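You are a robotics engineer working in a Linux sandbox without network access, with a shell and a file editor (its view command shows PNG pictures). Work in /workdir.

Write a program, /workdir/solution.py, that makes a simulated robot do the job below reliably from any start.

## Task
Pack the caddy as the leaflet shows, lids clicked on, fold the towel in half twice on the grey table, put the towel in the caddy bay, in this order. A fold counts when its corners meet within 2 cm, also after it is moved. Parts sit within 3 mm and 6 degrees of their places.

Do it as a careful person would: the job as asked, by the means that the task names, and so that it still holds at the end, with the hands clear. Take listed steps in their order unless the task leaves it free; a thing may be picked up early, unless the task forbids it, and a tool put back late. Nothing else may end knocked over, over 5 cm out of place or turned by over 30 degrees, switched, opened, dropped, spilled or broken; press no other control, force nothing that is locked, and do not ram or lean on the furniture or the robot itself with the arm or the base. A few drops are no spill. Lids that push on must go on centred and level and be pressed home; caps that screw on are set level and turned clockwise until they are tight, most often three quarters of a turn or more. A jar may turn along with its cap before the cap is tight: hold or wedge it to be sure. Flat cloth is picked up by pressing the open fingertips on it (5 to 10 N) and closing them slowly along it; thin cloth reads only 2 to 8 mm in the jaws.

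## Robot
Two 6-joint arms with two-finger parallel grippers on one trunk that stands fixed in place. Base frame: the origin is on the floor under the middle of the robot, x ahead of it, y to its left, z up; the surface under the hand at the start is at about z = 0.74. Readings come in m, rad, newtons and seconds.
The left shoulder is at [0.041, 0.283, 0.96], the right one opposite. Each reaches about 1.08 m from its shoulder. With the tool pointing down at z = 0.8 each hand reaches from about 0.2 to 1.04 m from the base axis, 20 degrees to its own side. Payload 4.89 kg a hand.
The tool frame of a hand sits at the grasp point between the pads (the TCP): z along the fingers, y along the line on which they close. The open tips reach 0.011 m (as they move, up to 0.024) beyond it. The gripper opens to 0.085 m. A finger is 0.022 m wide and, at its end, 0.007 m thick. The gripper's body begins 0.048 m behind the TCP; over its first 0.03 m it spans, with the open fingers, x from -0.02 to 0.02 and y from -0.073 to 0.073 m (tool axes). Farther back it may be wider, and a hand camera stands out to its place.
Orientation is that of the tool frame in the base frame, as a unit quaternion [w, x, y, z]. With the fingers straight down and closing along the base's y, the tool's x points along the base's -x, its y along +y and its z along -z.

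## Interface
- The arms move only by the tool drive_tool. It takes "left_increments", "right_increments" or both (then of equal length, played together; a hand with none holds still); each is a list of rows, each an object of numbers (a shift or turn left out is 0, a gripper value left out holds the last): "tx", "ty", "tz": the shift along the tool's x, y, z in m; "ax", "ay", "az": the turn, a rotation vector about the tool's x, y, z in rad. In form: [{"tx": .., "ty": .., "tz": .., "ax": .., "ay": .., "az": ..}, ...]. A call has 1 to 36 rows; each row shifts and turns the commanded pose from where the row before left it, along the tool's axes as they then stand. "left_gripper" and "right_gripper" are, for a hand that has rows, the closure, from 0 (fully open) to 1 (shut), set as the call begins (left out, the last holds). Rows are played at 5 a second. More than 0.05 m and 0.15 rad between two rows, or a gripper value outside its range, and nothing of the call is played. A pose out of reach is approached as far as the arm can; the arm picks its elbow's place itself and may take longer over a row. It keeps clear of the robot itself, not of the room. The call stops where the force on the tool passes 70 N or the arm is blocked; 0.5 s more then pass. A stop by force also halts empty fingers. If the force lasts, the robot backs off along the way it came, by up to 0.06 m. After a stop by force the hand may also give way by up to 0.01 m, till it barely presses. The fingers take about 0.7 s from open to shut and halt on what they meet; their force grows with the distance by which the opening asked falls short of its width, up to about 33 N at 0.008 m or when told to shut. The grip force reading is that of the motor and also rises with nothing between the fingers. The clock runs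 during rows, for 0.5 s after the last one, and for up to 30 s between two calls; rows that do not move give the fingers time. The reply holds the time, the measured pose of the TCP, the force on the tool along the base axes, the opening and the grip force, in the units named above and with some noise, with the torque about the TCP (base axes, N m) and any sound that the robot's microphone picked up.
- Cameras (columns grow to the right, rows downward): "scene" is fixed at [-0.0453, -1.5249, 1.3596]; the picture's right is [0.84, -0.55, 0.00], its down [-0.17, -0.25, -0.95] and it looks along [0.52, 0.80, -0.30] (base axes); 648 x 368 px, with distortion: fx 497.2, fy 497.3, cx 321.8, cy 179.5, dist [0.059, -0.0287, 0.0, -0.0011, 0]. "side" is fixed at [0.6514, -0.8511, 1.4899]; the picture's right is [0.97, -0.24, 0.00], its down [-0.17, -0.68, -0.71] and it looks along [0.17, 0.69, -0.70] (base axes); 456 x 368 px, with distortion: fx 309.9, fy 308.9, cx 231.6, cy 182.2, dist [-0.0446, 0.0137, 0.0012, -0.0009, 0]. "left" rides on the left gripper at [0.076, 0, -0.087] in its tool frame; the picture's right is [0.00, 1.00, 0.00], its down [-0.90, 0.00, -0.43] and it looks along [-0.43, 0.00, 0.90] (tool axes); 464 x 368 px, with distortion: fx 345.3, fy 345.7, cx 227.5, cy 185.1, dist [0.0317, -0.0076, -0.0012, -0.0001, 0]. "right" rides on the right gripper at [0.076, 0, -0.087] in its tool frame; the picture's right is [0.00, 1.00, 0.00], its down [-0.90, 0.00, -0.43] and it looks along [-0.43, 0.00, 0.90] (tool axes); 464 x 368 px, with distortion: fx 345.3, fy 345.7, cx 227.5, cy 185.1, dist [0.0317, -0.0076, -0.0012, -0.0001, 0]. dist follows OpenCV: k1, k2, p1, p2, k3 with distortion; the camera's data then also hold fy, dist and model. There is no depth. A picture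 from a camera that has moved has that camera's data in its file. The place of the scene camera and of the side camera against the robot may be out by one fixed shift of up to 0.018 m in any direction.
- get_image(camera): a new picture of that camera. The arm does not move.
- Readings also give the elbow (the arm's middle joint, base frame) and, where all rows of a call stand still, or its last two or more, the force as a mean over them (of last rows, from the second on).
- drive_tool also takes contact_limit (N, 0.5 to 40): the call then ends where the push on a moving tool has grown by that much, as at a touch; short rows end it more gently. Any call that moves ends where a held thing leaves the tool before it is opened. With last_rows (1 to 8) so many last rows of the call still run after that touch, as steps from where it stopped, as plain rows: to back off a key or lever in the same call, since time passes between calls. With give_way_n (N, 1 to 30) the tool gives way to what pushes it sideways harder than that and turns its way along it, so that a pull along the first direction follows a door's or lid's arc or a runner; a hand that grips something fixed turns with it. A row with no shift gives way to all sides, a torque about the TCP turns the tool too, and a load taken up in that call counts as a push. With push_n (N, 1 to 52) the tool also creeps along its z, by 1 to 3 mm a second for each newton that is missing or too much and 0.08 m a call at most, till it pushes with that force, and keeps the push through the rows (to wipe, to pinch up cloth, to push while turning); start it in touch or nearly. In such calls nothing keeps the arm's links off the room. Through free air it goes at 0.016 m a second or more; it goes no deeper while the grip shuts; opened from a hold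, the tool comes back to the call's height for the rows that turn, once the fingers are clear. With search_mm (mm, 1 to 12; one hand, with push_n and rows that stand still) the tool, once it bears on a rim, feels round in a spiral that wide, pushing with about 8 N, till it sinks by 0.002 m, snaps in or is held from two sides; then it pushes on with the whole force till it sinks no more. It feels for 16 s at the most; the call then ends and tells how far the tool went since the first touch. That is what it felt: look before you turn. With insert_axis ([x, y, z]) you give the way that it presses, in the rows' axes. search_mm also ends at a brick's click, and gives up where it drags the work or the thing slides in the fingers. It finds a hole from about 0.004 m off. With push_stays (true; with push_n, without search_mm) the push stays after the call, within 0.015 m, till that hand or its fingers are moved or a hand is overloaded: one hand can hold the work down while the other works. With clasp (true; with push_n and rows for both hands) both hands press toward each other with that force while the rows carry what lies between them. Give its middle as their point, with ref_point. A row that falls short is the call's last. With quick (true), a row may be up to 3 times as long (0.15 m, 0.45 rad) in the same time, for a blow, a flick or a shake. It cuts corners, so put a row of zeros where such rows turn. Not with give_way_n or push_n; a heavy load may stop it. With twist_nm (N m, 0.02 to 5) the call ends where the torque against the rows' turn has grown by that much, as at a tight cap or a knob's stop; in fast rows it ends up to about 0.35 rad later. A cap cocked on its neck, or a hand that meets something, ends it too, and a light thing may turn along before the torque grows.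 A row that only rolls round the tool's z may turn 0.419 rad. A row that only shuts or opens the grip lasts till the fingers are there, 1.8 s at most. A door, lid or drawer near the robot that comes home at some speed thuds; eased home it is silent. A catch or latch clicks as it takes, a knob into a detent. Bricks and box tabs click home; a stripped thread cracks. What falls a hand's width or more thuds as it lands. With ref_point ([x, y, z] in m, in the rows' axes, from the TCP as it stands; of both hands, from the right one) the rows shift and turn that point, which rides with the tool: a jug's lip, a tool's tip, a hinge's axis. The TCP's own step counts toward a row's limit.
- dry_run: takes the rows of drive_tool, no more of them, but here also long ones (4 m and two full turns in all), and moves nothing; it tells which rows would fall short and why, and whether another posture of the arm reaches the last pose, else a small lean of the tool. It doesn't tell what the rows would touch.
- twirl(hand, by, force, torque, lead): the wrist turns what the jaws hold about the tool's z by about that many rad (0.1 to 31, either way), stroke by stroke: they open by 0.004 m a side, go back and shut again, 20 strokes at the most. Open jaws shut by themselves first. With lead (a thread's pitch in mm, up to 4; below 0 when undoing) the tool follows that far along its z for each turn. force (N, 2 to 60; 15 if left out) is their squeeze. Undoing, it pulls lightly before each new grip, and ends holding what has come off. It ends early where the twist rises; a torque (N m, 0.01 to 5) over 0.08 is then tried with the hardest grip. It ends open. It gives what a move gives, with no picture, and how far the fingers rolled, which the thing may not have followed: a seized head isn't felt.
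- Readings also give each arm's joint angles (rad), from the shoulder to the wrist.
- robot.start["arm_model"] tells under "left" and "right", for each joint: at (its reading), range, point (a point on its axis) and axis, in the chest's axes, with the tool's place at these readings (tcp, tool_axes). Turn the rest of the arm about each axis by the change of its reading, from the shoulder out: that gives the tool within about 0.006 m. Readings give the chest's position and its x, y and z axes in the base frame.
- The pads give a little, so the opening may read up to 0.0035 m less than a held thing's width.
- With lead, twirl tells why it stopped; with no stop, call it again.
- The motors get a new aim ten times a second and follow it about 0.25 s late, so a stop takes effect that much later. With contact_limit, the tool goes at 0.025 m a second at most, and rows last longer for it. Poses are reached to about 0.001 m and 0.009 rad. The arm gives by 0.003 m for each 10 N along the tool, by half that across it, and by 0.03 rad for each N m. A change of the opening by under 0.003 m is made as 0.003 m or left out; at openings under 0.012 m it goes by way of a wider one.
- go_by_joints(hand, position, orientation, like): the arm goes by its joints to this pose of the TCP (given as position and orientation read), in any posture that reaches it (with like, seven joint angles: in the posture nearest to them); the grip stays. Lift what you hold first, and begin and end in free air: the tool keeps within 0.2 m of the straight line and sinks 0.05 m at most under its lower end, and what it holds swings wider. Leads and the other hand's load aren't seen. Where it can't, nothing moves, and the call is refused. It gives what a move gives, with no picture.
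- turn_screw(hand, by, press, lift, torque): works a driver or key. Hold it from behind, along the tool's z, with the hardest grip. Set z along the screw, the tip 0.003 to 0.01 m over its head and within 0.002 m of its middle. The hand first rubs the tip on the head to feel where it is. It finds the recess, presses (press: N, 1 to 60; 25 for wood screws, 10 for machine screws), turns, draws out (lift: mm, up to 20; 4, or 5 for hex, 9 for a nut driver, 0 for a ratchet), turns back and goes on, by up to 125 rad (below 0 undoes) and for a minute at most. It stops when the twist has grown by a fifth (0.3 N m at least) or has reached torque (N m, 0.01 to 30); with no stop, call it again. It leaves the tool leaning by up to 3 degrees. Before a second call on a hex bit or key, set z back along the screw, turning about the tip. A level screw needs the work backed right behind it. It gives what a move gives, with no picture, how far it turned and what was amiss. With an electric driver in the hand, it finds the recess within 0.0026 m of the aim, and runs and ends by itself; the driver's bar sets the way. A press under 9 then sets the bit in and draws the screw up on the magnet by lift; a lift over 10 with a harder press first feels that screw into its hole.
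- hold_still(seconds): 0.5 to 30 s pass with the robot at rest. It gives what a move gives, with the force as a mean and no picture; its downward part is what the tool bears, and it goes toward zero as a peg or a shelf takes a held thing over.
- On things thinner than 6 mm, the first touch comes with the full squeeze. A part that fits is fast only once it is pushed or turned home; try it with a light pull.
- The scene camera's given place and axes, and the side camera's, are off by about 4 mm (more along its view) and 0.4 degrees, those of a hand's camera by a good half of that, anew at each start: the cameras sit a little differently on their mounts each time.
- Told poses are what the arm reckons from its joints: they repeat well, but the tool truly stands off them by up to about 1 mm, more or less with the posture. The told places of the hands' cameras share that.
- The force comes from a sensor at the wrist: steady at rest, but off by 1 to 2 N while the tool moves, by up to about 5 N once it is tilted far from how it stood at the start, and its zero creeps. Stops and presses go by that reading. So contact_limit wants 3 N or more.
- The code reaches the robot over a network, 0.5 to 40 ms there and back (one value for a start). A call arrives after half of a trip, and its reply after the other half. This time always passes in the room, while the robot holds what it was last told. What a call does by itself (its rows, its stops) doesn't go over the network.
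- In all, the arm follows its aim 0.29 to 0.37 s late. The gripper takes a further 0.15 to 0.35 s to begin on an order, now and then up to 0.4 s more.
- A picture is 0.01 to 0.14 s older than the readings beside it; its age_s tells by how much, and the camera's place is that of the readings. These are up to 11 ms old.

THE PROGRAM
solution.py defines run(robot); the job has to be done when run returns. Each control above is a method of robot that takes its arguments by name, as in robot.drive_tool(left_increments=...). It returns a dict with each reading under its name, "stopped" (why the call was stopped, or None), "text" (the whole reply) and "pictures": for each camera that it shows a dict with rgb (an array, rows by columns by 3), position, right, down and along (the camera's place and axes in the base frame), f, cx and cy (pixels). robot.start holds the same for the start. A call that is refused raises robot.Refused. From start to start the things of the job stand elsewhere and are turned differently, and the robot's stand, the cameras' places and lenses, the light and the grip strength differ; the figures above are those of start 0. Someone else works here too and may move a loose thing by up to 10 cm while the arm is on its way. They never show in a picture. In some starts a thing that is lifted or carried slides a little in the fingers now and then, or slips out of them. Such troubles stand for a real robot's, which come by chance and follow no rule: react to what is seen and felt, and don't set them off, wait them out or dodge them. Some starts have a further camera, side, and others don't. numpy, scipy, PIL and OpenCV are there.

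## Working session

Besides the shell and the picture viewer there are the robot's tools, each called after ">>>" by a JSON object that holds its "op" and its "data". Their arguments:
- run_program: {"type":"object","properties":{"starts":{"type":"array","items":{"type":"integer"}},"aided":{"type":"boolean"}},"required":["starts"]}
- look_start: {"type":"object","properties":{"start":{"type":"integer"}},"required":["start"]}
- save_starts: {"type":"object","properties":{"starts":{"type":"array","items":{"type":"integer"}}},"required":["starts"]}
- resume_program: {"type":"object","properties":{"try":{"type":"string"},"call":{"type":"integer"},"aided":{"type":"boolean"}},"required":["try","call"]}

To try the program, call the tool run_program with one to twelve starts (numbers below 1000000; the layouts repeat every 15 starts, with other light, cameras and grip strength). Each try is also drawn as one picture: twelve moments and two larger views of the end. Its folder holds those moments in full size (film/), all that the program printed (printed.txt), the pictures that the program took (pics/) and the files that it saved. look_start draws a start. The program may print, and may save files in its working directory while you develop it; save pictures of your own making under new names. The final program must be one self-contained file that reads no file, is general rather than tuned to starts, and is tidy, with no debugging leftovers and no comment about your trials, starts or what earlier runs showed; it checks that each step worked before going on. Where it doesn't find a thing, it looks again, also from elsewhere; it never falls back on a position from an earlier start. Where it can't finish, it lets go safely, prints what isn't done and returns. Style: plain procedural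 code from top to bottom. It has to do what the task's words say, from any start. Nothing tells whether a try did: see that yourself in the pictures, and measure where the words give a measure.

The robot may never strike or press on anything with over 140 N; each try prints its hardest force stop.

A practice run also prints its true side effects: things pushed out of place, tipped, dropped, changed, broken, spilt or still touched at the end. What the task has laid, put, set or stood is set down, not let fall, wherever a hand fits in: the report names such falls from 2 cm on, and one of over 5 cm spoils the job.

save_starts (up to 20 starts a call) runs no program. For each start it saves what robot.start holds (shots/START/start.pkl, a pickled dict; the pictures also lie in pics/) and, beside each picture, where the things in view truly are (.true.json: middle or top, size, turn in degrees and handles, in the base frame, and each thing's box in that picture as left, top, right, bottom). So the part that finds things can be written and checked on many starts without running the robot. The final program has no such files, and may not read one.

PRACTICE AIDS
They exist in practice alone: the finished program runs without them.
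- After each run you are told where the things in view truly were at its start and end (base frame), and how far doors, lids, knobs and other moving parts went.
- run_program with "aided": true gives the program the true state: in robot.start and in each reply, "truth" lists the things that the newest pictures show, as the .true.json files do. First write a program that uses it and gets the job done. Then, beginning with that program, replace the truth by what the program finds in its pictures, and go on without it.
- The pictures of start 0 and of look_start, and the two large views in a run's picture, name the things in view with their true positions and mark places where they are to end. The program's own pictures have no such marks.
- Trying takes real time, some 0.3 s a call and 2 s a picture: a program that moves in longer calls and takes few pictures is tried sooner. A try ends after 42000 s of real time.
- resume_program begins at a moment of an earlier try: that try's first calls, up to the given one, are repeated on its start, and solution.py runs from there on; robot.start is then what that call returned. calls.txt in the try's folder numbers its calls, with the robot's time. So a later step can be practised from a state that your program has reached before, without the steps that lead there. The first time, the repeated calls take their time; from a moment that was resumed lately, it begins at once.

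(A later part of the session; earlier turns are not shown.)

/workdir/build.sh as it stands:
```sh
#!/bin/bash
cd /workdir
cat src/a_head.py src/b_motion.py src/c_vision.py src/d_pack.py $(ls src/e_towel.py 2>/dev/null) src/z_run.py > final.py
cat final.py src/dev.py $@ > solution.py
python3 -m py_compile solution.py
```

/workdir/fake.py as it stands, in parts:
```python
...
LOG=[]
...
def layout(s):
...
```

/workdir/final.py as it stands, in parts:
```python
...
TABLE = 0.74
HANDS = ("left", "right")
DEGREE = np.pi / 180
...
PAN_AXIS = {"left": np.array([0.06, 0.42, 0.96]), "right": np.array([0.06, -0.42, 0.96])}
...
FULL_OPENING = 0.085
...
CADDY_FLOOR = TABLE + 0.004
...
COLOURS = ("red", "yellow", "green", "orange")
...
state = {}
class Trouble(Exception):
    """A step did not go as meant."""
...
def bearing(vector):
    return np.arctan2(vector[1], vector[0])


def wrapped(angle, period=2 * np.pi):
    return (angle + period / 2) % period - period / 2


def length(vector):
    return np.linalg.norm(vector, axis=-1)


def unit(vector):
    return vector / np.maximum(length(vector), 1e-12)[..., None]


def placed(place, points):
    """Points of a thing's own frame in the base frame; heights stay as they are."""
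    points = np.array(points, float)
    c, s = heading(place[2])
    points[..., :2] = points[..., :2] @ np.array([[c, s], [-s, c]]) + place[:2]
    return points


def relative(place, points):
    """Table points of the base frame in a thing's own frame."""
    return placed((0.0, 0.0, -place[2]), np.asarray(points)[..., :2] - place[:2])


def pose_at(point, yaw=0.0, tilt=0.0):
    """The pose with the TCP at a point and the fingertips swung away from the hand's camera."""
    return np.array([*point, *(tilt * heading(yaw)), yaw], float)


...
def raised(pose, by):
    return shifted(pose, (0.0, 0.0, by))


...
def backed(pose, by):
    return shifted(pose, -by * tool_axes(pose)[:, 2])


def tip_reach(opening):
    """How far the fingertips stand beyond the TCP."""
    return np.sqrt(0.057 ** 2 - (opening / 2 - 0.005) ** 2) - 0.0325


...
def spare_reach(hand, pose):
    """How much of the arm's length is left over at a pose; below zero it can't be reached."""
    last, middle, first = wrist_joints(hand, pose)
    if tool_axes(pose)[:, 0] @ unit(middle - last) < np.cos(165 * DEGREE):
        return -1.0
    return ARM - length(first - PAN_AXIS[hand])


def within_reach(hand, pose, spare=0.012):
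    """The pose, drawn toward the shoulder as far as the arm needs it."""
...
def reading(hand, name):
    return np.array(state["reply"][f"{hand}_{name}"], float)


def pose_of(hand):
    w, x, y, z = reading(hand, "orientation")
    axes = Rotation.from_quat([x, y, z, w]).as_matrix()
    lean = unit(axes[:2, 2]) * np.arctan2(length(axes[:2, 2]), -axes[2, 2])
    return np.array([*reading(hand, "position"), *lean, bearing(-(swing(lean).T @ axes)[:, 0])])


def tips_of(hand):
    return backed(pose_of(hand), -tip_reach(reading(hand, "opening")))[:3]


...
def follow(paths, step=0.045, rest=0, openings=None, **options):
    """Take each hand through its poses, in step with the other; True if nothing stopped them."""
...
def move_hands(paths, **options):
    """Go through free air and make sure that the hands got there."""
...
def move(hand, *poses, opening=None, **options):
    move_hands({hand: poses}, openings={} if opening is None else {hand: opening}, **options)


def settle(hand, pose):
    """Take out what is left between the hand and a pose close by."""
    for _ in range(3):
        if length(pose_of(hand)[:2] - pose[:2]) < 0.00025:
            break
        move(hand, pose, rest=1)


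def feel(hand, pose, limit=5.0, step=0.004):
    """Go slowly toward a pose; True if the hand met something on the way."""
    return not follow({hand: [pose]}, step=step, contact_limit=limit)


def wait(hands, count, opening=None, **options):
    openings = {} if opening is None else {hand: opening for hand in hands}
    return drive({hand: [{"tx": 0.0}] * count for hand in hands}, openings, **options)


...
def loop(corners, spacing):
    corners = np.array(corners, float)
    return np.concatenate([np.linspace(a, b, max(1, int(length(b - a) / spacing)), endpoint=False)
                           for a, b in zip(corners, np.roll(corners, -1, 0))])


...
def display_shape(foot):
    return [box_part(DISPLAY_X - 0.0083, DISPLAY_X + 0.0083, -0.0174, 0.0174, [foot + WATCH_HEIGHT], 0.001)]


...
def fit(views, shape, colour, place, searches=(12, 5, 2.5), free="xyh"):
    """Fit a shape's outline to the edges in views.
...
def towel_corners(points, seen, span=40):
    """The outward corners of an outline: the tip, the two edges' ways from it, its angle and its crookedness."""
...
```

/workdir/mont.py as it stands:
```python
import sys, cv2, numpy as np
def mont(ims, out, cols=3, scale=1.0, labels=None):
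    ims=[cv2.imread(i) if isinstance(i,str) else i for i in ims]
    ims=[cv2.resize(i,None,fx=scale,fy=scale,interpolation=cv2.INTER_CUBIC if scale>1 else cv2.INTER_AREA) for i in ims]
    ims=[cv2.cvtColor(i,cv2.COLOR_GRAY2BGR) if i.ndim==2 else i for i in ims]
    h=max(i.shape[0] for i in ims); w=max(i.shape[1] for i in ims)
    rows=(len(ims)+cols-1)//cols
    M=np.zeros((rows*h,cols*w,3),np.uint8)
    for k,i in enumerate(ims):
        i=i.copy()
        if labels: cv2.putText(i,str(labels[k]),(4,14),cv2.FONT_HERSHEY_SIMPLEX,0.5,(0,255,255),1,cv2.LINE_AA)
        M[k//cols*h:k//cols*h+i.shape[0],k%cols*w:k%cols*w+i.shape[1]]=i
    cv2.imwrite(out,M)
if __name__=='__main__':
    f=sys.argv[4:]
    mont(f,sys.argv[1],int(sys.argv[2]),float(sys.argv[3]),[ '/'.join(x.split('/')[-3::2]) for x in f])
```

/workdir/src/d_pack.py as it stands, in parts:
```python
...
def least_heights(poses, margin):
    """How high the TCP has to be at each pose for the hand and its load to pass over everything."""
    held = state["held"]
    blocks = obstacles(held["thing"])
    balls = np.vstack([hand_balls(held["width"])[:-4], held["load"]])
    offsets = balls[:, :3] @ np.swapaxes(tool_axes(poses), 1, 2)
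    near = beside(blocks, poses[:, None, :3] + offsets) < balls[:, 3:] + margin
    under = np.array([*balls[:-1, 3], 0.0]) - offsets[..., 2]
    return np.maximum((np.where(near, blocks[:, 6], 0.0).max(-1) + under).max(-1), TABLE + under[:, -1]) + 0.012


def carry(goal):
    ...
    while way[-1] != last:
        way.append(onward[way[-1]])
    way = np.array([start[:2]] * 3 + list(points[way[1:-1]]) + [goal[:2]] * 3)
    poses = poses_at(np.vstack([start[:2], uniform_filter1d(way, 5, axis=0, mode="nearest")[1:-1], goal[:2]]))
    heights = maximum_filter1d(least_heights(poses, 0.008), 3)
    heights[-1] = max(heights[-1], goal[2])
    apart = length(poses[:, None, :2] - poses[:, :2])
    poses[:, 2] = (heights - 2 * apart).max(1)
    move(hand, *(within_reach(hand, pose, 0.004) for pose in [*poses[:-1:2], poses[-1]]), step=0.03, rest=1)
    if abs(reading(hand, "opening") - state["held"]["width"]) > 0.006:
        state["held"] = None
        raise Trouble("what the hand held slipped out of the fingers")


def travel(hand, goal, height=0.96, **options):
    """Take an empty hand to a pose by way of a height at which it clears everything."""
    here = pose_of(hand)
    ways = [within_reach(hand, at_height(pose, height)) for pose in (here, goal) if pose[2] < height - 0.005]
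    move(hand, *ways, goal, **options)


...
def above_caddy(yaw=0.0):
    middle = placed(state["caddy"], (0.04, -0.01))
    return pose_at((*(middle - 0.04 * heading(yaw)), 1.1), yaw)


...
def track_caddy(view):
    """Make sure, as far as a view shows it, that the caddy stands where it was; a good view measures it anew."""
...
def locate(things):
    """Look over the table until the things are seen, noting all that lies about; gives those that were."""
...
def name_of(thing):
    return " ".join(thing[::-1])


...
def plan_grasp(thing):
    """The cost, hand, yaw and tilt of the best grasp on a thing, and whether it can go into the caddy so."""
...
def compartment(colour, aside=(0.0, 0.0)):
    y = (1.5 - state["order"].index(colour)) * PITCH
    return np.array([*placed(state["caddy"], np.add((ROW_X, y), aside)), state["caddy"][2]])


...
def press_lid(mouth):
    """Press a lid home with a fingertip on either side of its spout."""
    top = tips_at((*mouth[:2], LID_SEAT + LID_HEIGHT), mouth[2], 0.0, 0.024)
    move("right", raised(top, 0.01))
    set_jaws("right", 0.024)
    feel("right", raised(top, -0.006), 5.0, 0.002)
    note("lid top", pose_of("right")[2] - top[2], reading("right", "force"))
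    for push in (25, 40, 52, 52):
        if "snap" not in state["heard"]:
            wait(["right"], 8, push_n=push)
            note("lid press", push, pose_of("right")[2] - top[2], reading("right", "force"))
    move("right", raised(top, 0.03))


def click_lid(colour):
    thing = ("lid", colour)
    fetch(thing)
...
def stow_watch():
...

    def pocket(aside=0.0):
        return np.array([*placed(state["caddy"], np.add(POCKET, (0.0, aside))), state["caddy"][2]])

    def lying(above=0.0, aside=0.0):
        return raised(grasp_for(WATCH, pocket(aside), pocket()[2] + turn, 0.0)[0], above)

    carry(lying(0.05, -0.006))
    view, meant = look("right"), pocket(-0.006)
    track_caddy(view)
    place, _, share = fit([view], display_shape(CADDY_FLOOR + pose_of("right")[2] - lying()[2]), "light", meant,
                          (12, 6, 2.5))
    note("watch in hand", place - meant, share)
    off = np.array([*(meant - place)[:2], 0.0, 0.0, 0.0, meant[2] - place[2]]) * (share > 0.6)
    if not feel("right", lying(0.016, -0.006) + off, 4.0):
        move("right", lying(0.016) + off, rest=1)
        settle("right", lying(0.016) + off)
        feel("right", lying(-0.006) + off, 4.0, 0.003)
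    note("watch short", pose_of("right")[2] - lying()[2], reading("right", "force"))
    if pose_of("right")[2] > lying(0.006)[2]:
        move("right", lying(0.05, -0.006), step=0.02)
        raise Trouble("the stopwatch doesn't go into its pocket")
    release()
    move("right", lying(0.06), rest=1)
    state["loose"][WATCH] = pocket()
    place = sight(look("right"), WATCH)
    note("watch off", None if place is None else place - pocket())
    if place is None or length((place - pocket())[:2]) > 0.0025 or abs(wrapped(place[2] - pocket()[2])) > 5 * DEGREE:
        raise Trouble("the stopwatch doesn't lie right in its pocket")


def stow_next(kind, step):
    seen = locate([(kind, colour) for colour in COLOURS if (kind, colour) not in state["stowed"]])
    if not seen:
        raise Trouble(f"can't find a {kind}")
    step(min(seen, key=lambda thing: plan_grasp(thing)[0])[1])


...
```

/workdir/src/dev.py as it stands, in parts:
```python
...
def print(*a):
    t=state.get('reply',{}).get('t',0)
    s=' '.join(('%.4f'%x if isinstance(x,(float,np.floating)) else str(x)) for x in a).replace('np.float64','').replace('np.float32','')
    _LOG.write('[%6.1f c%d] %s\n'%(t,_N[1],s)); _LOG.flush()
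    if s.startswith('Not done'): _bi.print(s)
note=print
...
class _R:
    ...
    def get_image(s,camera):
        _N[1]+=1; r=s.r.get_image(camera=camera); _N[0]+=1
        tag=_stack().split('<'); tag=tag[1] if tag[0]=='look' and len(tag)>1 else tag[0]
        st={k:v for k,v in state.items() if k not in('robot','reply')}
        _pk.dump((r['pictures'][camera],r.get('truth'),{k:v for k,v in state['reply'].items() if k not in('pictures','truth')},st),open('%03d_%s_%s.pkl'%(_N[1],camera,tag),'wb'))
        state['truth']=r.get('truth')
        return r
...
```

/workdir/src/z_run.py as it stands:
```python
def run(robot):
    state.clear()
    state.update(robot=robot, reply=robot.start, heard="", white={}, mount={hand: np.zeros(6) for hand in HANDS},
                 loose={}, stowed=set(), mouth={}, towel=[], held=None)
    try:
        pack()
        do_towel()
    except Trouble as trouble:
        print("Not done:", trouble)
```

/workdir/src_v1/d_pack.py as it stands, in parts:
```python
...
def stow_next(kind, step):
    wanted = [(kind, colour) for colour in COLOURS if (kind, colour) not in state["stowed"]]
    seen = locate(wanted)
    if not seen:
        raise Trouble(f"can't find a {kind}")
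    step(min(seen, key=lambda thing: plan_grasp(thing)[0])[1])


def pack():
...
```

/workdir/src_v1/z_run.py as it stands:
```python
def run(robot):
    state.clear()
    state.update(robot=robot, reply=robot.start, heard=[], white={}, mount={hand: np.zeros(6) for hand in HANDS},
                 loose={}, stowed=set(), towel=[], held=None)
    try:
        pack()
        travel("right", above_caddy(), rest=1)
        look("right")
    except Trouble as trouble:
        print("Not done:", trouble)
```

```bash
cd /workdir && python3 - <<'EOF'
p='src/d_pack.py'; s=open(p).read()
def rep(a,b):
    global s
    assert s.count(a)==1,a
    s=s.replace(a,b)
rep('''TABLE + under[:, -1]) + 0.012''','''TABLE + under[:, -1]) + 0.015''')
rep('''    move(hand, *(within_reach(hand, pose, 0.004) for pose in [*poses[:-1:2], poses[-1]]), step=0.03, rest=1)
''','''    step = 0.016 if state["held"]["thing"][0] == "bottle" else 0.03
    move(hand, *(within_reach(hand, pose, 0.004) for pose in [*poses[:-1:2], poses[-1]]), step=step, rest=1)
''')
rep('''            note("lid press", push, pose_of("right")[2] - top[2], reading("right", "force"))
    move("right", raised(top, 0.03))
''','''            note("lid press", push, pose_of("right")[2] - top[2], reading("right", "force"))
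    home = "snap" in state["heard"] or pose_of("right")[2] < top[2] + 0.0008
    follow({"right": [raised(top, 0.03)]}, openings={"right": 0.03})
    move("right", raised(top, 0.035))
    return home
''')
rep('''    if "snap" not in state["heard"]:
        press_lid(compartment(colour, state["mouth"][colour]))
    if "snap" not in state["heard"]:
        note("NO SNAP")
''','''    if "snap" not in state["heard"] and not press_lid(compartment(colour, state["mouth"][colour])):
        print("Not done: no click from the", name_of(thing))
''')
rep('''    view, meant = look("right"), pocket(-0.006)
    track_caddy(view)
    place, _, share = fit([view], display_shape(CADDY_FLOOR + pose_of("right")[2] - lying()[2]), "light", meant,
                          (12, 6, 2.5))
''','''    meant, foot = pocket(-0.006), CADDY_FLOOR + pose_of("right")[2] - lying()[2]
    place, _, share = fit([look("right")], display_shape(foot), "light", meant, (12, 6, 2.5))
''')
rep('''        move("right", lying(0.016) + off, rest=1)
        settle("right", lying(0.016) + off)
        feel("right", lying(-0.006) + off, 4.0, 0.003)
    note("watch short", pose_of("right")[2] - lying()[2], reading("right", "force"))
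    if pose_of("right")[2] > lying(0.006)[2]:
''','''        for aside in (0.0, -0.0015, 0.0015):
            move("right", lying(0.016, aside) + off, rest=1)
            settle("right", lying(0.016, aside) + off)
            feel("right", lying(-0.006, aside) + off, 4.0, 0.003)
            note("watch short", aside, pose_of("right")[2] - lying()[2], reading("right", "force"))
            if pose_of("right")[2] < lying(0.004)[2]:
                break
    if pose_of("right")[2] > lying(0.006)[2]:
''')
rep('''    note("watch off", None if place is None else place - pocket())
''','''    travel("right", above_caddy(), rest=1, opening=FULL_OPENING)
    track_caddy(look("right"))
    note("watch off", None if place is None else place - pocket())
''')
rep('''    seen = locate([(kind, colour) for colour in COLOURS if (kind, colour) not in state["stowed"]])
    if not seen:
        raise Trouble(f"can't find a {kind}")
    step(min(seen, key=lambda thing: plan_grasp(thing)[0])[1])
''','''    wanted = [(kind, colour) for colour in COLOURS if (kind, colour) not in state["stowed"]]
    if wanted:
        seen = locate(wanted)
        if not seen:
            raise Trouble(f"can't find a {kind}")
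        step(min(seen, key=lambda thing: plan_grasp(thing)[0])[1])
''')
open(p,'w').write(s)
EOF
cat > src/e_towel.py <<'EOF'
# ---------------------------------------------------------------- handling cloth

TOWEL_LENGTH, TOWEL_WIDTH = 0.41, 0.28
DIAGONAL = np.hypot(TOWEL_LENGTH, TOWEL_WIDTH)
TABLE_EDGE = 0.605
SIDE = {"left": 1, "right": -1}


def cloth_pose(hand, point, height, yaw, lean=(0.0, 0.0), opening=0.004):
    """The pose with the fingertips at a height over a table point, leaning outward as far as the reach needs."""
    pose = np.array([*point[:2], TABLE + height, *lean, yaw])
    outward = unit(pose[:2] - PAN_AXIS[hand][:2])
    for _ in range(50):
        if spare_reach(hand, backed(pose, tip_reach(opening))) >= 0.012:
            break
        pose[3:5] += DEGREE * outward
    return within_reach(hand, backed(pose, tip_reach(opening)), 0.008)


def closing_along(way, about):
    """The yaw, near a given one, at which the fingers close along a level direction."""
    return about + wrapped(bearing(way) - np.pi / 2 - about, np.pi)


def over(hands, height):
    """For each hand, its pose with the fingertips at least this high."""
    return {hand: cloth_pose(hand, tips_of(hand), max(height, tips_of(hand)[2] - TABLE), pose_of(hand)[5])
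            for hand in hands}


def corner_near(view, point):
    corners = towel_corners(*towel_outline(view))
    return min(corners, key=lambda corner: length(corner["tip"] - point), default=None)


def pinch(grips, bite=0.035, opening=0.048, look_again=True, style=0):
    """Pinch the towel at its edge: one finger holds it down while the other sweeps the edge up against it.

    Each grip is a point of the edge, the way into the cloth and a yaw to stay near.
    """
    hands = list(grips)
    yaws = {hand: closing_along(way, about) for hand, (_, way, about) in grips.items()}
    above = over(hands, 0.13)
    move_hands({hand: [above[hand], cloth_pose(hand, point, 0.13, yaws[hand])] for hand, (point, _, _) in grips.items()},
               openings={hand: FULL_OPENING for hand in hands}, rest=1)
    pins = {}
    for hand, (point, way, _) in grips.items():
        if look_again:
            corner = corner_near(look(hand), point)
            note("close look", hand, point, None if corner is None else ((corner["tip"] - point) * 1000, corner["angle"] / DEGREE))
            if corner is None or length(corner["tip"] - point) > 0.03:
                raise Trouble("the towel's corner isn't where it was seen")
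            point = corner["tip"]
        pins[hand] = point + bite * way

    def jaws(hand, width, height, tilt=0.0):
        way = grips[hand][1]
        return cloth_pose(hand, pins[hand] - width / 2 * np.cos(tilt) * way, height - width / 2 * np.sin(tilt), yaws[hand],
                          tilt * way, width)

    move_hands({hand: [jaws(hand, opening, 0.04)] for hand in hands}, openings={hand: opening for hand in hands})
    follow({hand: [jaws(hand, opening, 0.02)] for hand in hands}, step=0.02)
    wait(hands, 8, push_n=7)
    thick = {hand: tips_of(hand)[2] - TABLE for hand in hands}
    note("pressed", thick, [reading(hand, "force") for hand in hands])
    if style == 1:
        for width in (opening * 2 / 3, opening / 3, 0.0):
            wait(hands, 2, width, push_n=9)
    else:
        for width in np.linspace(opening, 0.0, 5)[0 if max(thick.values()) > 0.0045 else 1:]:
            tilts = {hand: np.arcsin(np.clip((thick[hand] - 0.002) / (width + 0.007), 0.0, 0.5)) * (thick[hand] > 0.0045) for hand in hands}
            follow({hand: [jaws(hand, width, thick[hand], tilts[hand])] for hand in hands}, rest=1, push_n=7,
                   openings={hand: width for hand in hands})
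            note("  step", width, [(reading(hand, "opening"), (tips_of(hand) - (*pins[hand], TABLE)) * 1000, reading(hand, "force")) for hand in hands])
    state["pinching"] |= set(hands)
    peek("pinched")
    check_pinch()
    return {hand: pins[hand] for hand in hands}


def check_pinch():
    note("holding", [(hand, reading(hand, "opening")) for hand in state["pinching"]])
    if any(reading(hand, "opening") < 0.0015 for hand in state["pinching"]):
        raise Trouble("the towel isn't in the fingers")


def haul(paths, step=0.04, rest=0):
    """Move the hands that hold the towel."""
    if not follow(paths, step=step, rest=rest):
        raise Trouble("the towel slipped or caught: " + state["reply"]["stopped"])
    check_pinch()


def unpinch(hands, opening=0.04):
    state["pinching"] -= set(hands)
    wait(hands, 2, opening)
    peek("opened")
    move_hands({hand: [raised(pose_of(hand), 0.03), over([hand], 0.1)[hand]] for hand in hands}, step=0.025)


def stand_by(hand):
    """Where a hand waits while the other works on the towel."""
    return pose_at((0.47, state["middle"] + SIDE[hand] * 0.38, 1.02), -SIDE[hand] * 55 * DEGREE, 20 * DEGREE)


def survey(y):
    """The towel's outline, seen from above by the left hand."""
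    above = over(HANDS, 0.22)
    move_hands({"left": [above["left"], cloth_pose("left", (0.67, y), 0.36, 0.0)], "right": [above["right"], stand_by("right")]},
               openings={hand: FULL_OPENING for hand in HANDS}, rest=1)
    return towel_outline(look("left"))


def rectangle(points):
    """The corners of the least rectangle round points (near right, far right, far left, near left), and how full it is."""
    corners = cv2.boxPoints(cv2.minAreaRect(points.astype(np.float32))).astype(float)
    corners = corners[np.argsort(wrapped(bearing((corners - corners.mean(0)).T)))]
    return corners, cv2.contourArea(points.astype(np.float32)) / cv2.contourArea(corners.astype(np.float32))


def sides(corners):
    return length(corners[1] - corners[0]), length(corners[3] - corners[0])


# ---------------------------------------------------------------- spreading the towel

def trail():
    """Let the towel hang from the left hand and draw it out along the table; gives its trailing corner."""
    y, yaw = state["middle"], pose_of("left")[5]
    here = tips_of("left")
    haul({"left": [cloth_pose("left", here, 0.06, yaw), cloth_pose("left", (0.72, here[1] - 0.1), DIAGONAL - 0.03, 0.0),
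                   cloth_pose("left", (0.7, y - 0.17), DIAGONAL - 0.01, 0.0)]}, rest=3)
    peek("hang")
    haul({"left": [cloth_pose("left", (0.72, y + 0.22), 0.1, 0.0), cloth_pose("left", (0.72, y + 0.29), 0.04, 0.0)]})
    move("right", cloth_pose("right", (0.66, y - 0.14), 0.26, 0.0), rest=1)
    points, seen = towel_outline(look("right"))
    peek("trailed")
    return points[np.argmax(length(points - tips_of("left")[:2]) * seen)], points


def drape(span, drop, y):
    """With both hands holding corners this far apart, draw the hanging towel over the table's edge onto it."""
    yaws = {hand: -SIDE[hand] * 45 * DEGREE for hand in HANDS}

    def stations(*stops):
        return {hand: [cloth_pose(hand, (x, y + SIDE[hand] * span / 2), height, yaws[hand]) for x, height in stops] for hand in HANDS}

    haul({hand: [pose] for hand, pose in over(HANDS, 0.06).items()})
    haul(stations((0.68, drop + 0.02), (TABLE_EDGE - 0.04, drop + 0.02), (TABLE_EDGE - 0.04, drop - 0.09)), rest=1)
    peek("hang2")
    end = TABLE_EDGE + 0.025 + drop
    haul(stations((0.7, 0.1), (end - 0.04, 0.025), (end, 0.008)), step=0.035)
    peek("draped")


def inward(points, tip):
    """The way into the cloth from a corner of its outline."""
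    return unit(unit(points[np.abs(length(points - tip) - 0.03) < 0.005] - tip).mean(0))


def spread(points, seen):
    y = state["middle"]
    corners = towel_corners(points, seen)
    note("heap corners", [(corner["tip"], round(corner["angle"] / DEGREE), round(corner["crooked"] * 1000, 1)) for corner in corners])
    if not corners:
        raise Trouble("no corner of the towel in view")
    tip = min(corners, key=lambda corner: corner["angle"] + 150 * corner["crooked"])["tip"]
    for _ in range(3):
        pinch({"left": (tip, inward(points, tip), 0.0)})
        tip, points = trail()
        note("trail length", length(tip - tips_of("left")[:2]), tip)
        if length(tip - tips_of("left")[:2]) > DIAGONAL - 0.09:
            break
        unpinch(["left"])
        move("right", stand_by("right"))
    pinch({"right": (tip, inward(points, tip), 0.0)})
    drape(DIAGONAL - 0.075, 0.2, y + 0.06)
    unpinch(["right"])
    move("right", cloth_pose("right", (0.66, y - 0.06), 0.28, 0.0), opening=FULL_OPENING, rest=1)
    points, seen = towel_outline(look("right"))
    corners = towel_corners(points, seen)
    held = tips_of("left")[:2]
    note("triangle corners", [(corner["tip"], length(corner["tip"] - held), round(corner["angle"] / DEGREE), round(corner["crooked"] * 1000, 1)) for corner in corners])
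    corner = min(corners, key=lambda corner: abs(length(corner["tip"] - held) - (TOWEL_LENGTH - 0.025)), default=None)
    if corner is None or abs(length(corner["tip"] - held) - (TOWEL_LENGTH - 0.025)) > 0.045:
        raise Trouble("can't make out the towel's long edge")
    pinch({"right": (corner["tip"], inward(points, corner["tip"]), 45 * DEGREE)})
    drape(TOWEL_LENGTH - 0.052, TOWEL_WIDTH - 0.025, y)
    unpinch(HANDS)


# ---------------------------------------------------------------- folding

def turn_over(pins, ways, edge, mate, height, end_tilt):
    """Swing the pinched edge over the towel's middle and lay it on the opposite one; each edge is given by its ends."""
    across, along = (unit(line[1] - line[0]) for line in (edge, mate))
    onward = unit(mate.mean(0) - edge.mean(0))
    frames = [np.array([line, np.sign(np.cross(line, onward)) * np.array([-line[1], line[0]])]) for line in (across, along)]
    mirror = frames[0].T @ np.diag([1.0, -1.0]) @ frames[1]
    size, paths = length(mate.mean(0) - edge.mean(0)), {}
    for hand, pin in pins.items():
        start, goal = pose_of(hand), mate.mean(0) + (pin - edge.mean(0)) @ mirror
        turn, lean = wrapped(bearing(-ways[hand] @ mirror) - bearing(ways[hand])), end_tilt * ways[hand] @ mirror
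        low = tips_of(hand)[2] - TABLE
        paths[hand] = [cloth_pose(hand, pin + share * (goal - pin), low + share * (height - low) + 0.42 * length(goal - pin) * np.sin(angle),
                                  start[5] + share * turn, start[3:5] + share * (lean - start[3:5]))
                       for angle in np.linspace(0, np.pi, 13)[1:] for share in [(1 - np.cos(angle)) / 2]]
        note("goal", hand, goal, "mate", mate)
    haul({hand: path[:6] for hand, path in paths.items()})
    peek("mid")
    haul({hand: path[6:] for hand, path in paths.items()}, rest=1)
    peek("over")
    unpinch(list(pins))


def true_rectangle(points, seen):
    """The outline's own corners, where they are plain, in the order of its rectangle."""
    box, full = rectangle(points)
    tips = [corner["tip"] for corner in towel_corners(points, seen)]
    corners = np.array([min([tip for tip in tips if length(tip - point) < 0.025], key=lambda tip: length(tip - point), default=point) for point in box])
    note("rectangle", sides(box), full, corners.tolist(), "all seen", seen.mean())
    return corners, full


def do_towel():
    k = int(np.argmin(length(np.array(BAYS) - state["bay0"])))
    state["middle"] = y = max(0.08, placed(state["caddy"], [(-0.096, 0.1375), (0.165, 0.1375)])[:, 1].max() + 0.33)
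    note("layout", k, "middle", y)
    outline = survey(state["towel"][:, 1].mean())
    peek("heap")
    for _ in range(2):
        try:
            spread(*outline)
        except Trouble as trouble:
            note("spread trouble", trouble)
            if state["pinching"]:
                move_hands({hand: [cloth_pose(hand, (0.8, tips_of(hand)[1]), 0.03, pose_of(hand)[5])] for hand in state["pinching"]})
                unpinch(list(state["pinching"]))
        outline = survey(y)
        peek("flat")
        corners, full = true_rectangle(*outline)
        if full > 0.9 and sides(corners)[1] > 0.37:
            break
    else:
        raise Trouble("not flat")
    ways = {"left": unit(unit(corners[3] - corners[2]) + unit(corners[1] - corners[2])),
            "right": unit(unit(corners[0] - corners[1]) + unit(corners[2] - corners[1]))}
    pins = pinch({"left": (corners[2], ways["left"], -0.8), "right": (corners[1], ways["right"], 0.8)}, bite=0.032, opening=0.044, style=k // 2 % 2)
    turn_over(pins, ways, corners[[1, 2]], corners[[0, 3]], 0.01 + 0.004 * (k % 2), 30 * DEGREE * (k % 2))
    corners, full = true_rectangle(*survey(y))
    peek("fold1")
    along, across = unit(corners[0] - corners[3]), unit(corners[2] - corners[3])
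    edge = np.array([corners[3], corners[3] + 0.14 * across])
    mate = np.array([corners[0], corners[0] + 0.14 * across])
    style = k % 3
    size = dict(bite=0.058, opening=0.07) if style == 2 else dict(bite=0.04, opening=0.055)
    point, way = (corners[3], unit(along + across)) if k // 3 % 2 == 0 else (corners[3] + 0.05 * across, along)
    note("fold 2 variant", style, k // 3 % 2)
    pins = pinch({"left": (point, way, 0.4)}, look_again=False, style=style, **size)
    turn_over(pins, {"left": way}, edge, mate, 0.022, 30 * DEGREE)
    corners, full = true_rectangle(*survey(y - 0.1))
    peek("fold2")
    along, across = unit(corners[3] - corners[0]), unit(corners[1] - corners[0])
    point, way = (corners[0], unit(along + across)) if k < 6 else (corners[0] + 0.055 * across, along)
    move("left", stand_by("left"))
    pin = pinch({"right": (point, way, 0.0)}, look_again=False, style=style, **size)["right"]
    spot = np.array([(pin - corners[0]) @ across - 0.07, (pin - corners[0]) @ along - 0.1])
    start = pose_of("right")
    yaw = start[5] + wrapped(state["caddy"][2] - bearing(across))
    high = length(spot - (0.07 if k < 6 else spot[0], 0.1))
    far = np.array([0.04 if k < 6 else spot[0], 0.085])
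    haul({"right": [cloth_pose("right", pin + 0.02 * way, 0.06, start[5]), cloth_pose("right", pin + 0.1 * way, high + 0.06, yaw)]}, rest=1)
    peek("hang4")
    haul({"right": [cloth_pose("right", placed(state["caddy"], far), high + 0.06, yaw), cloth_pose("right", placed(state["caddy"], far), high + 0.01, yaw)]}, rest=2)
    peek("above bay")
    haul({"right": [cloth_pose("right", placed(state["caddy"], spot + 0.2 * (far - spot)), 0.07, yaw), cloth_pose("right", placed(state["caddy"], spot), 0.022, yaw)]}, step=0.025)
    peek("in bay")
    unpinch(["right"])
    travel("right", above_caddy(), rest=1, opening=FULL_OPENING)
    corners, full = true_rectangle(*towel_outline(look("right"), TABLE + 0.015))
    note("in caddy frame", relative(state["caddy"], corners).tolist())
    peek("end")
EOF
cat >> src/dev.py <<'EOF'
BAYS=[[0.73,-0.37],[0.73,-0.416],[0.737,-0.403],[0.735,-0.448],[0.736,-0.449],[0.741,-0.31],[0.74,-0.318],[0.741,-0.36],[0.726,-0.389],[0.716,-0.497],[0.731,-0.341],[0.743,-0.307],[0.724,-0.372],[0.732,-0.45],[0.723,-0.309]]
def peek(tag):
    if 'truth' not in state['robot'].start: return
    idle=[h for h in HANDS if tips_of(h)[0]<0.6 and tips_of(h)[2]>0.95 and h not in state['pinching']]
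    t=[]
    for cam in idle[:1]+['scene']:
        _N[1]+=1; r=state['robot'].r.get_image(camera=cam)
        cv2.imwrite('%03d_%s_%s.png'%(_N[1],cam,tag.replace(' ','')),r['pictures'][cam]['rgb'][:,:,::-1] if cam=='scene' else r['pictures'][cam]['rgb'][::-1,::-1,::-1])
        t=[x for x in r['truth'] if x['name']=='towel']
        if t: break
    if t:
        c=np.array(t[0]['own_corners']); d=np.round(1000*length(c[:,None]-c)[np.triu_indices(4,1)]).astype(int)
        print('PEEK',tag,np.round(1000*(c-[0,0,TABLE])).astype(int).tolist(),'d',d.tolist(),'open',t[0]['lies_open'],'top',round(1000*(t[0]['top_z']-TABLE)),'tips',[np.round(1000*(tips_of(h)-[0,0,TABLE])).astype(int).tolist() for h in HANDS if h in state['pinching']])
    else: print('PEEK',tag,'not seen')
EOF
sed -i 's/towel=\[\], held=None)/towel=[], held=None, pinching=set())/' src/z_run.py && ./build.sh && cat > t_towel.py <<'EOF'
exec(open('/workdir/fake.py').read())
BAYS=[[0,0]]*12
peek=lambda t:None
def poly(c):
    c=np.array(c,float); p=loop(c,0.001); return p,np.ones(len(p),bool)
def look(h): return h
stage=[0]
def towel_outline(view,z=0):
    f=sys._getframe(1).f_code.co_name; g=sys._getframe(2).f_code.co_name; y=state['middle']
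    if f=='corner_near':
        t=tips_of(view)[:2]; return poly([t,t+(.1,0),t+(.1,.1),t+(0,.1)])
    if f=='trail': return poly([(.72,y+.29),(.62,y),(.72,y-.17),(.82,y)])
    if f=='spread': return poly([(.83,y+.27),(.63,y-.06),(.83,y-.19)])
    stage[0]+=1
    A=np.array(state['tw']['own_corners'])[3,:2]
    return poly([None,[A,A+(.1,-.3),A+(.3,-.2),A+(.25,.0)],[(.63,y-.205),(.91,y-.205),(.91,y+.205),(.63,y+.205)],[(.63,y-.205),(.77,y-.205),(.77,y+.205),(.63,y+.205)],
       [(.63,y-.205),(.77,y-.205),(.77,y),(.63,y)],[(.63,y-.205),(.77,y-.205),(.77,y),(.63,y)]][stage[0]])
for s in (0,9,11,4,7):
    layout(s); state['pinching']=set(); stage[0]=0; BAYS=[[9,9]]*s+[state['bay0']]; LOG.clear(); do_towel(); print(s,state['robot'].t, 'max lean',max(length(p[3:5]) for h,p,_ in LOG)/DEGREE)
EOF
python3 t_towel.py 2>&1 | tail -20
```

```text
<string>:1456: DeprecationWarning: Arrays of 2-dimensional vectors are deprecated. Use arrays of 3-dimensional vectors instead. (deprecated in NumPy 2.0)
0 150.50000000000009 max lean 30.00000000000001
9 148.10000000000005 max lean 30.000000000000018
11 144.50000000000006 max lean 30.00000000000001
4 143.9000000000001 max lean 30.00000000000001
7 141.70000000000007 max lean 30.00000000000001
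```

```bash
cd /workdir && python3 - <<'EOF'
p='src/e_towel.py'; s=open(p).read()
def rep(a,b):
    global s
    assert s.count(a)==1,a
    s=s.replace(a,b)
rep("np.sign(np.cross(line, onward))","np.sign(np.linalg.det([line, onward]))")
rep("drape(DIAGONAL - 0.075,","drape(DIAGONAL - 0.09,")
rep("drape(TOWEL_LENGTH - 0.052,","drape(TOWEL_LENGTH - 0.06,")
open(p,'w').write(s)
EOF
./build.sh && python3 t_towel.py | tail -3 && python3 t_pack.py 0 2>&1 | tail -5
```

```text
11 144.50000000000006 max lean 30.00000000000001
4 143.9000000000001 max lean 30.00000000000001
7 141.70000000000007 max lean 30.00000000000001
0 sim 220 cpu 14.5
```

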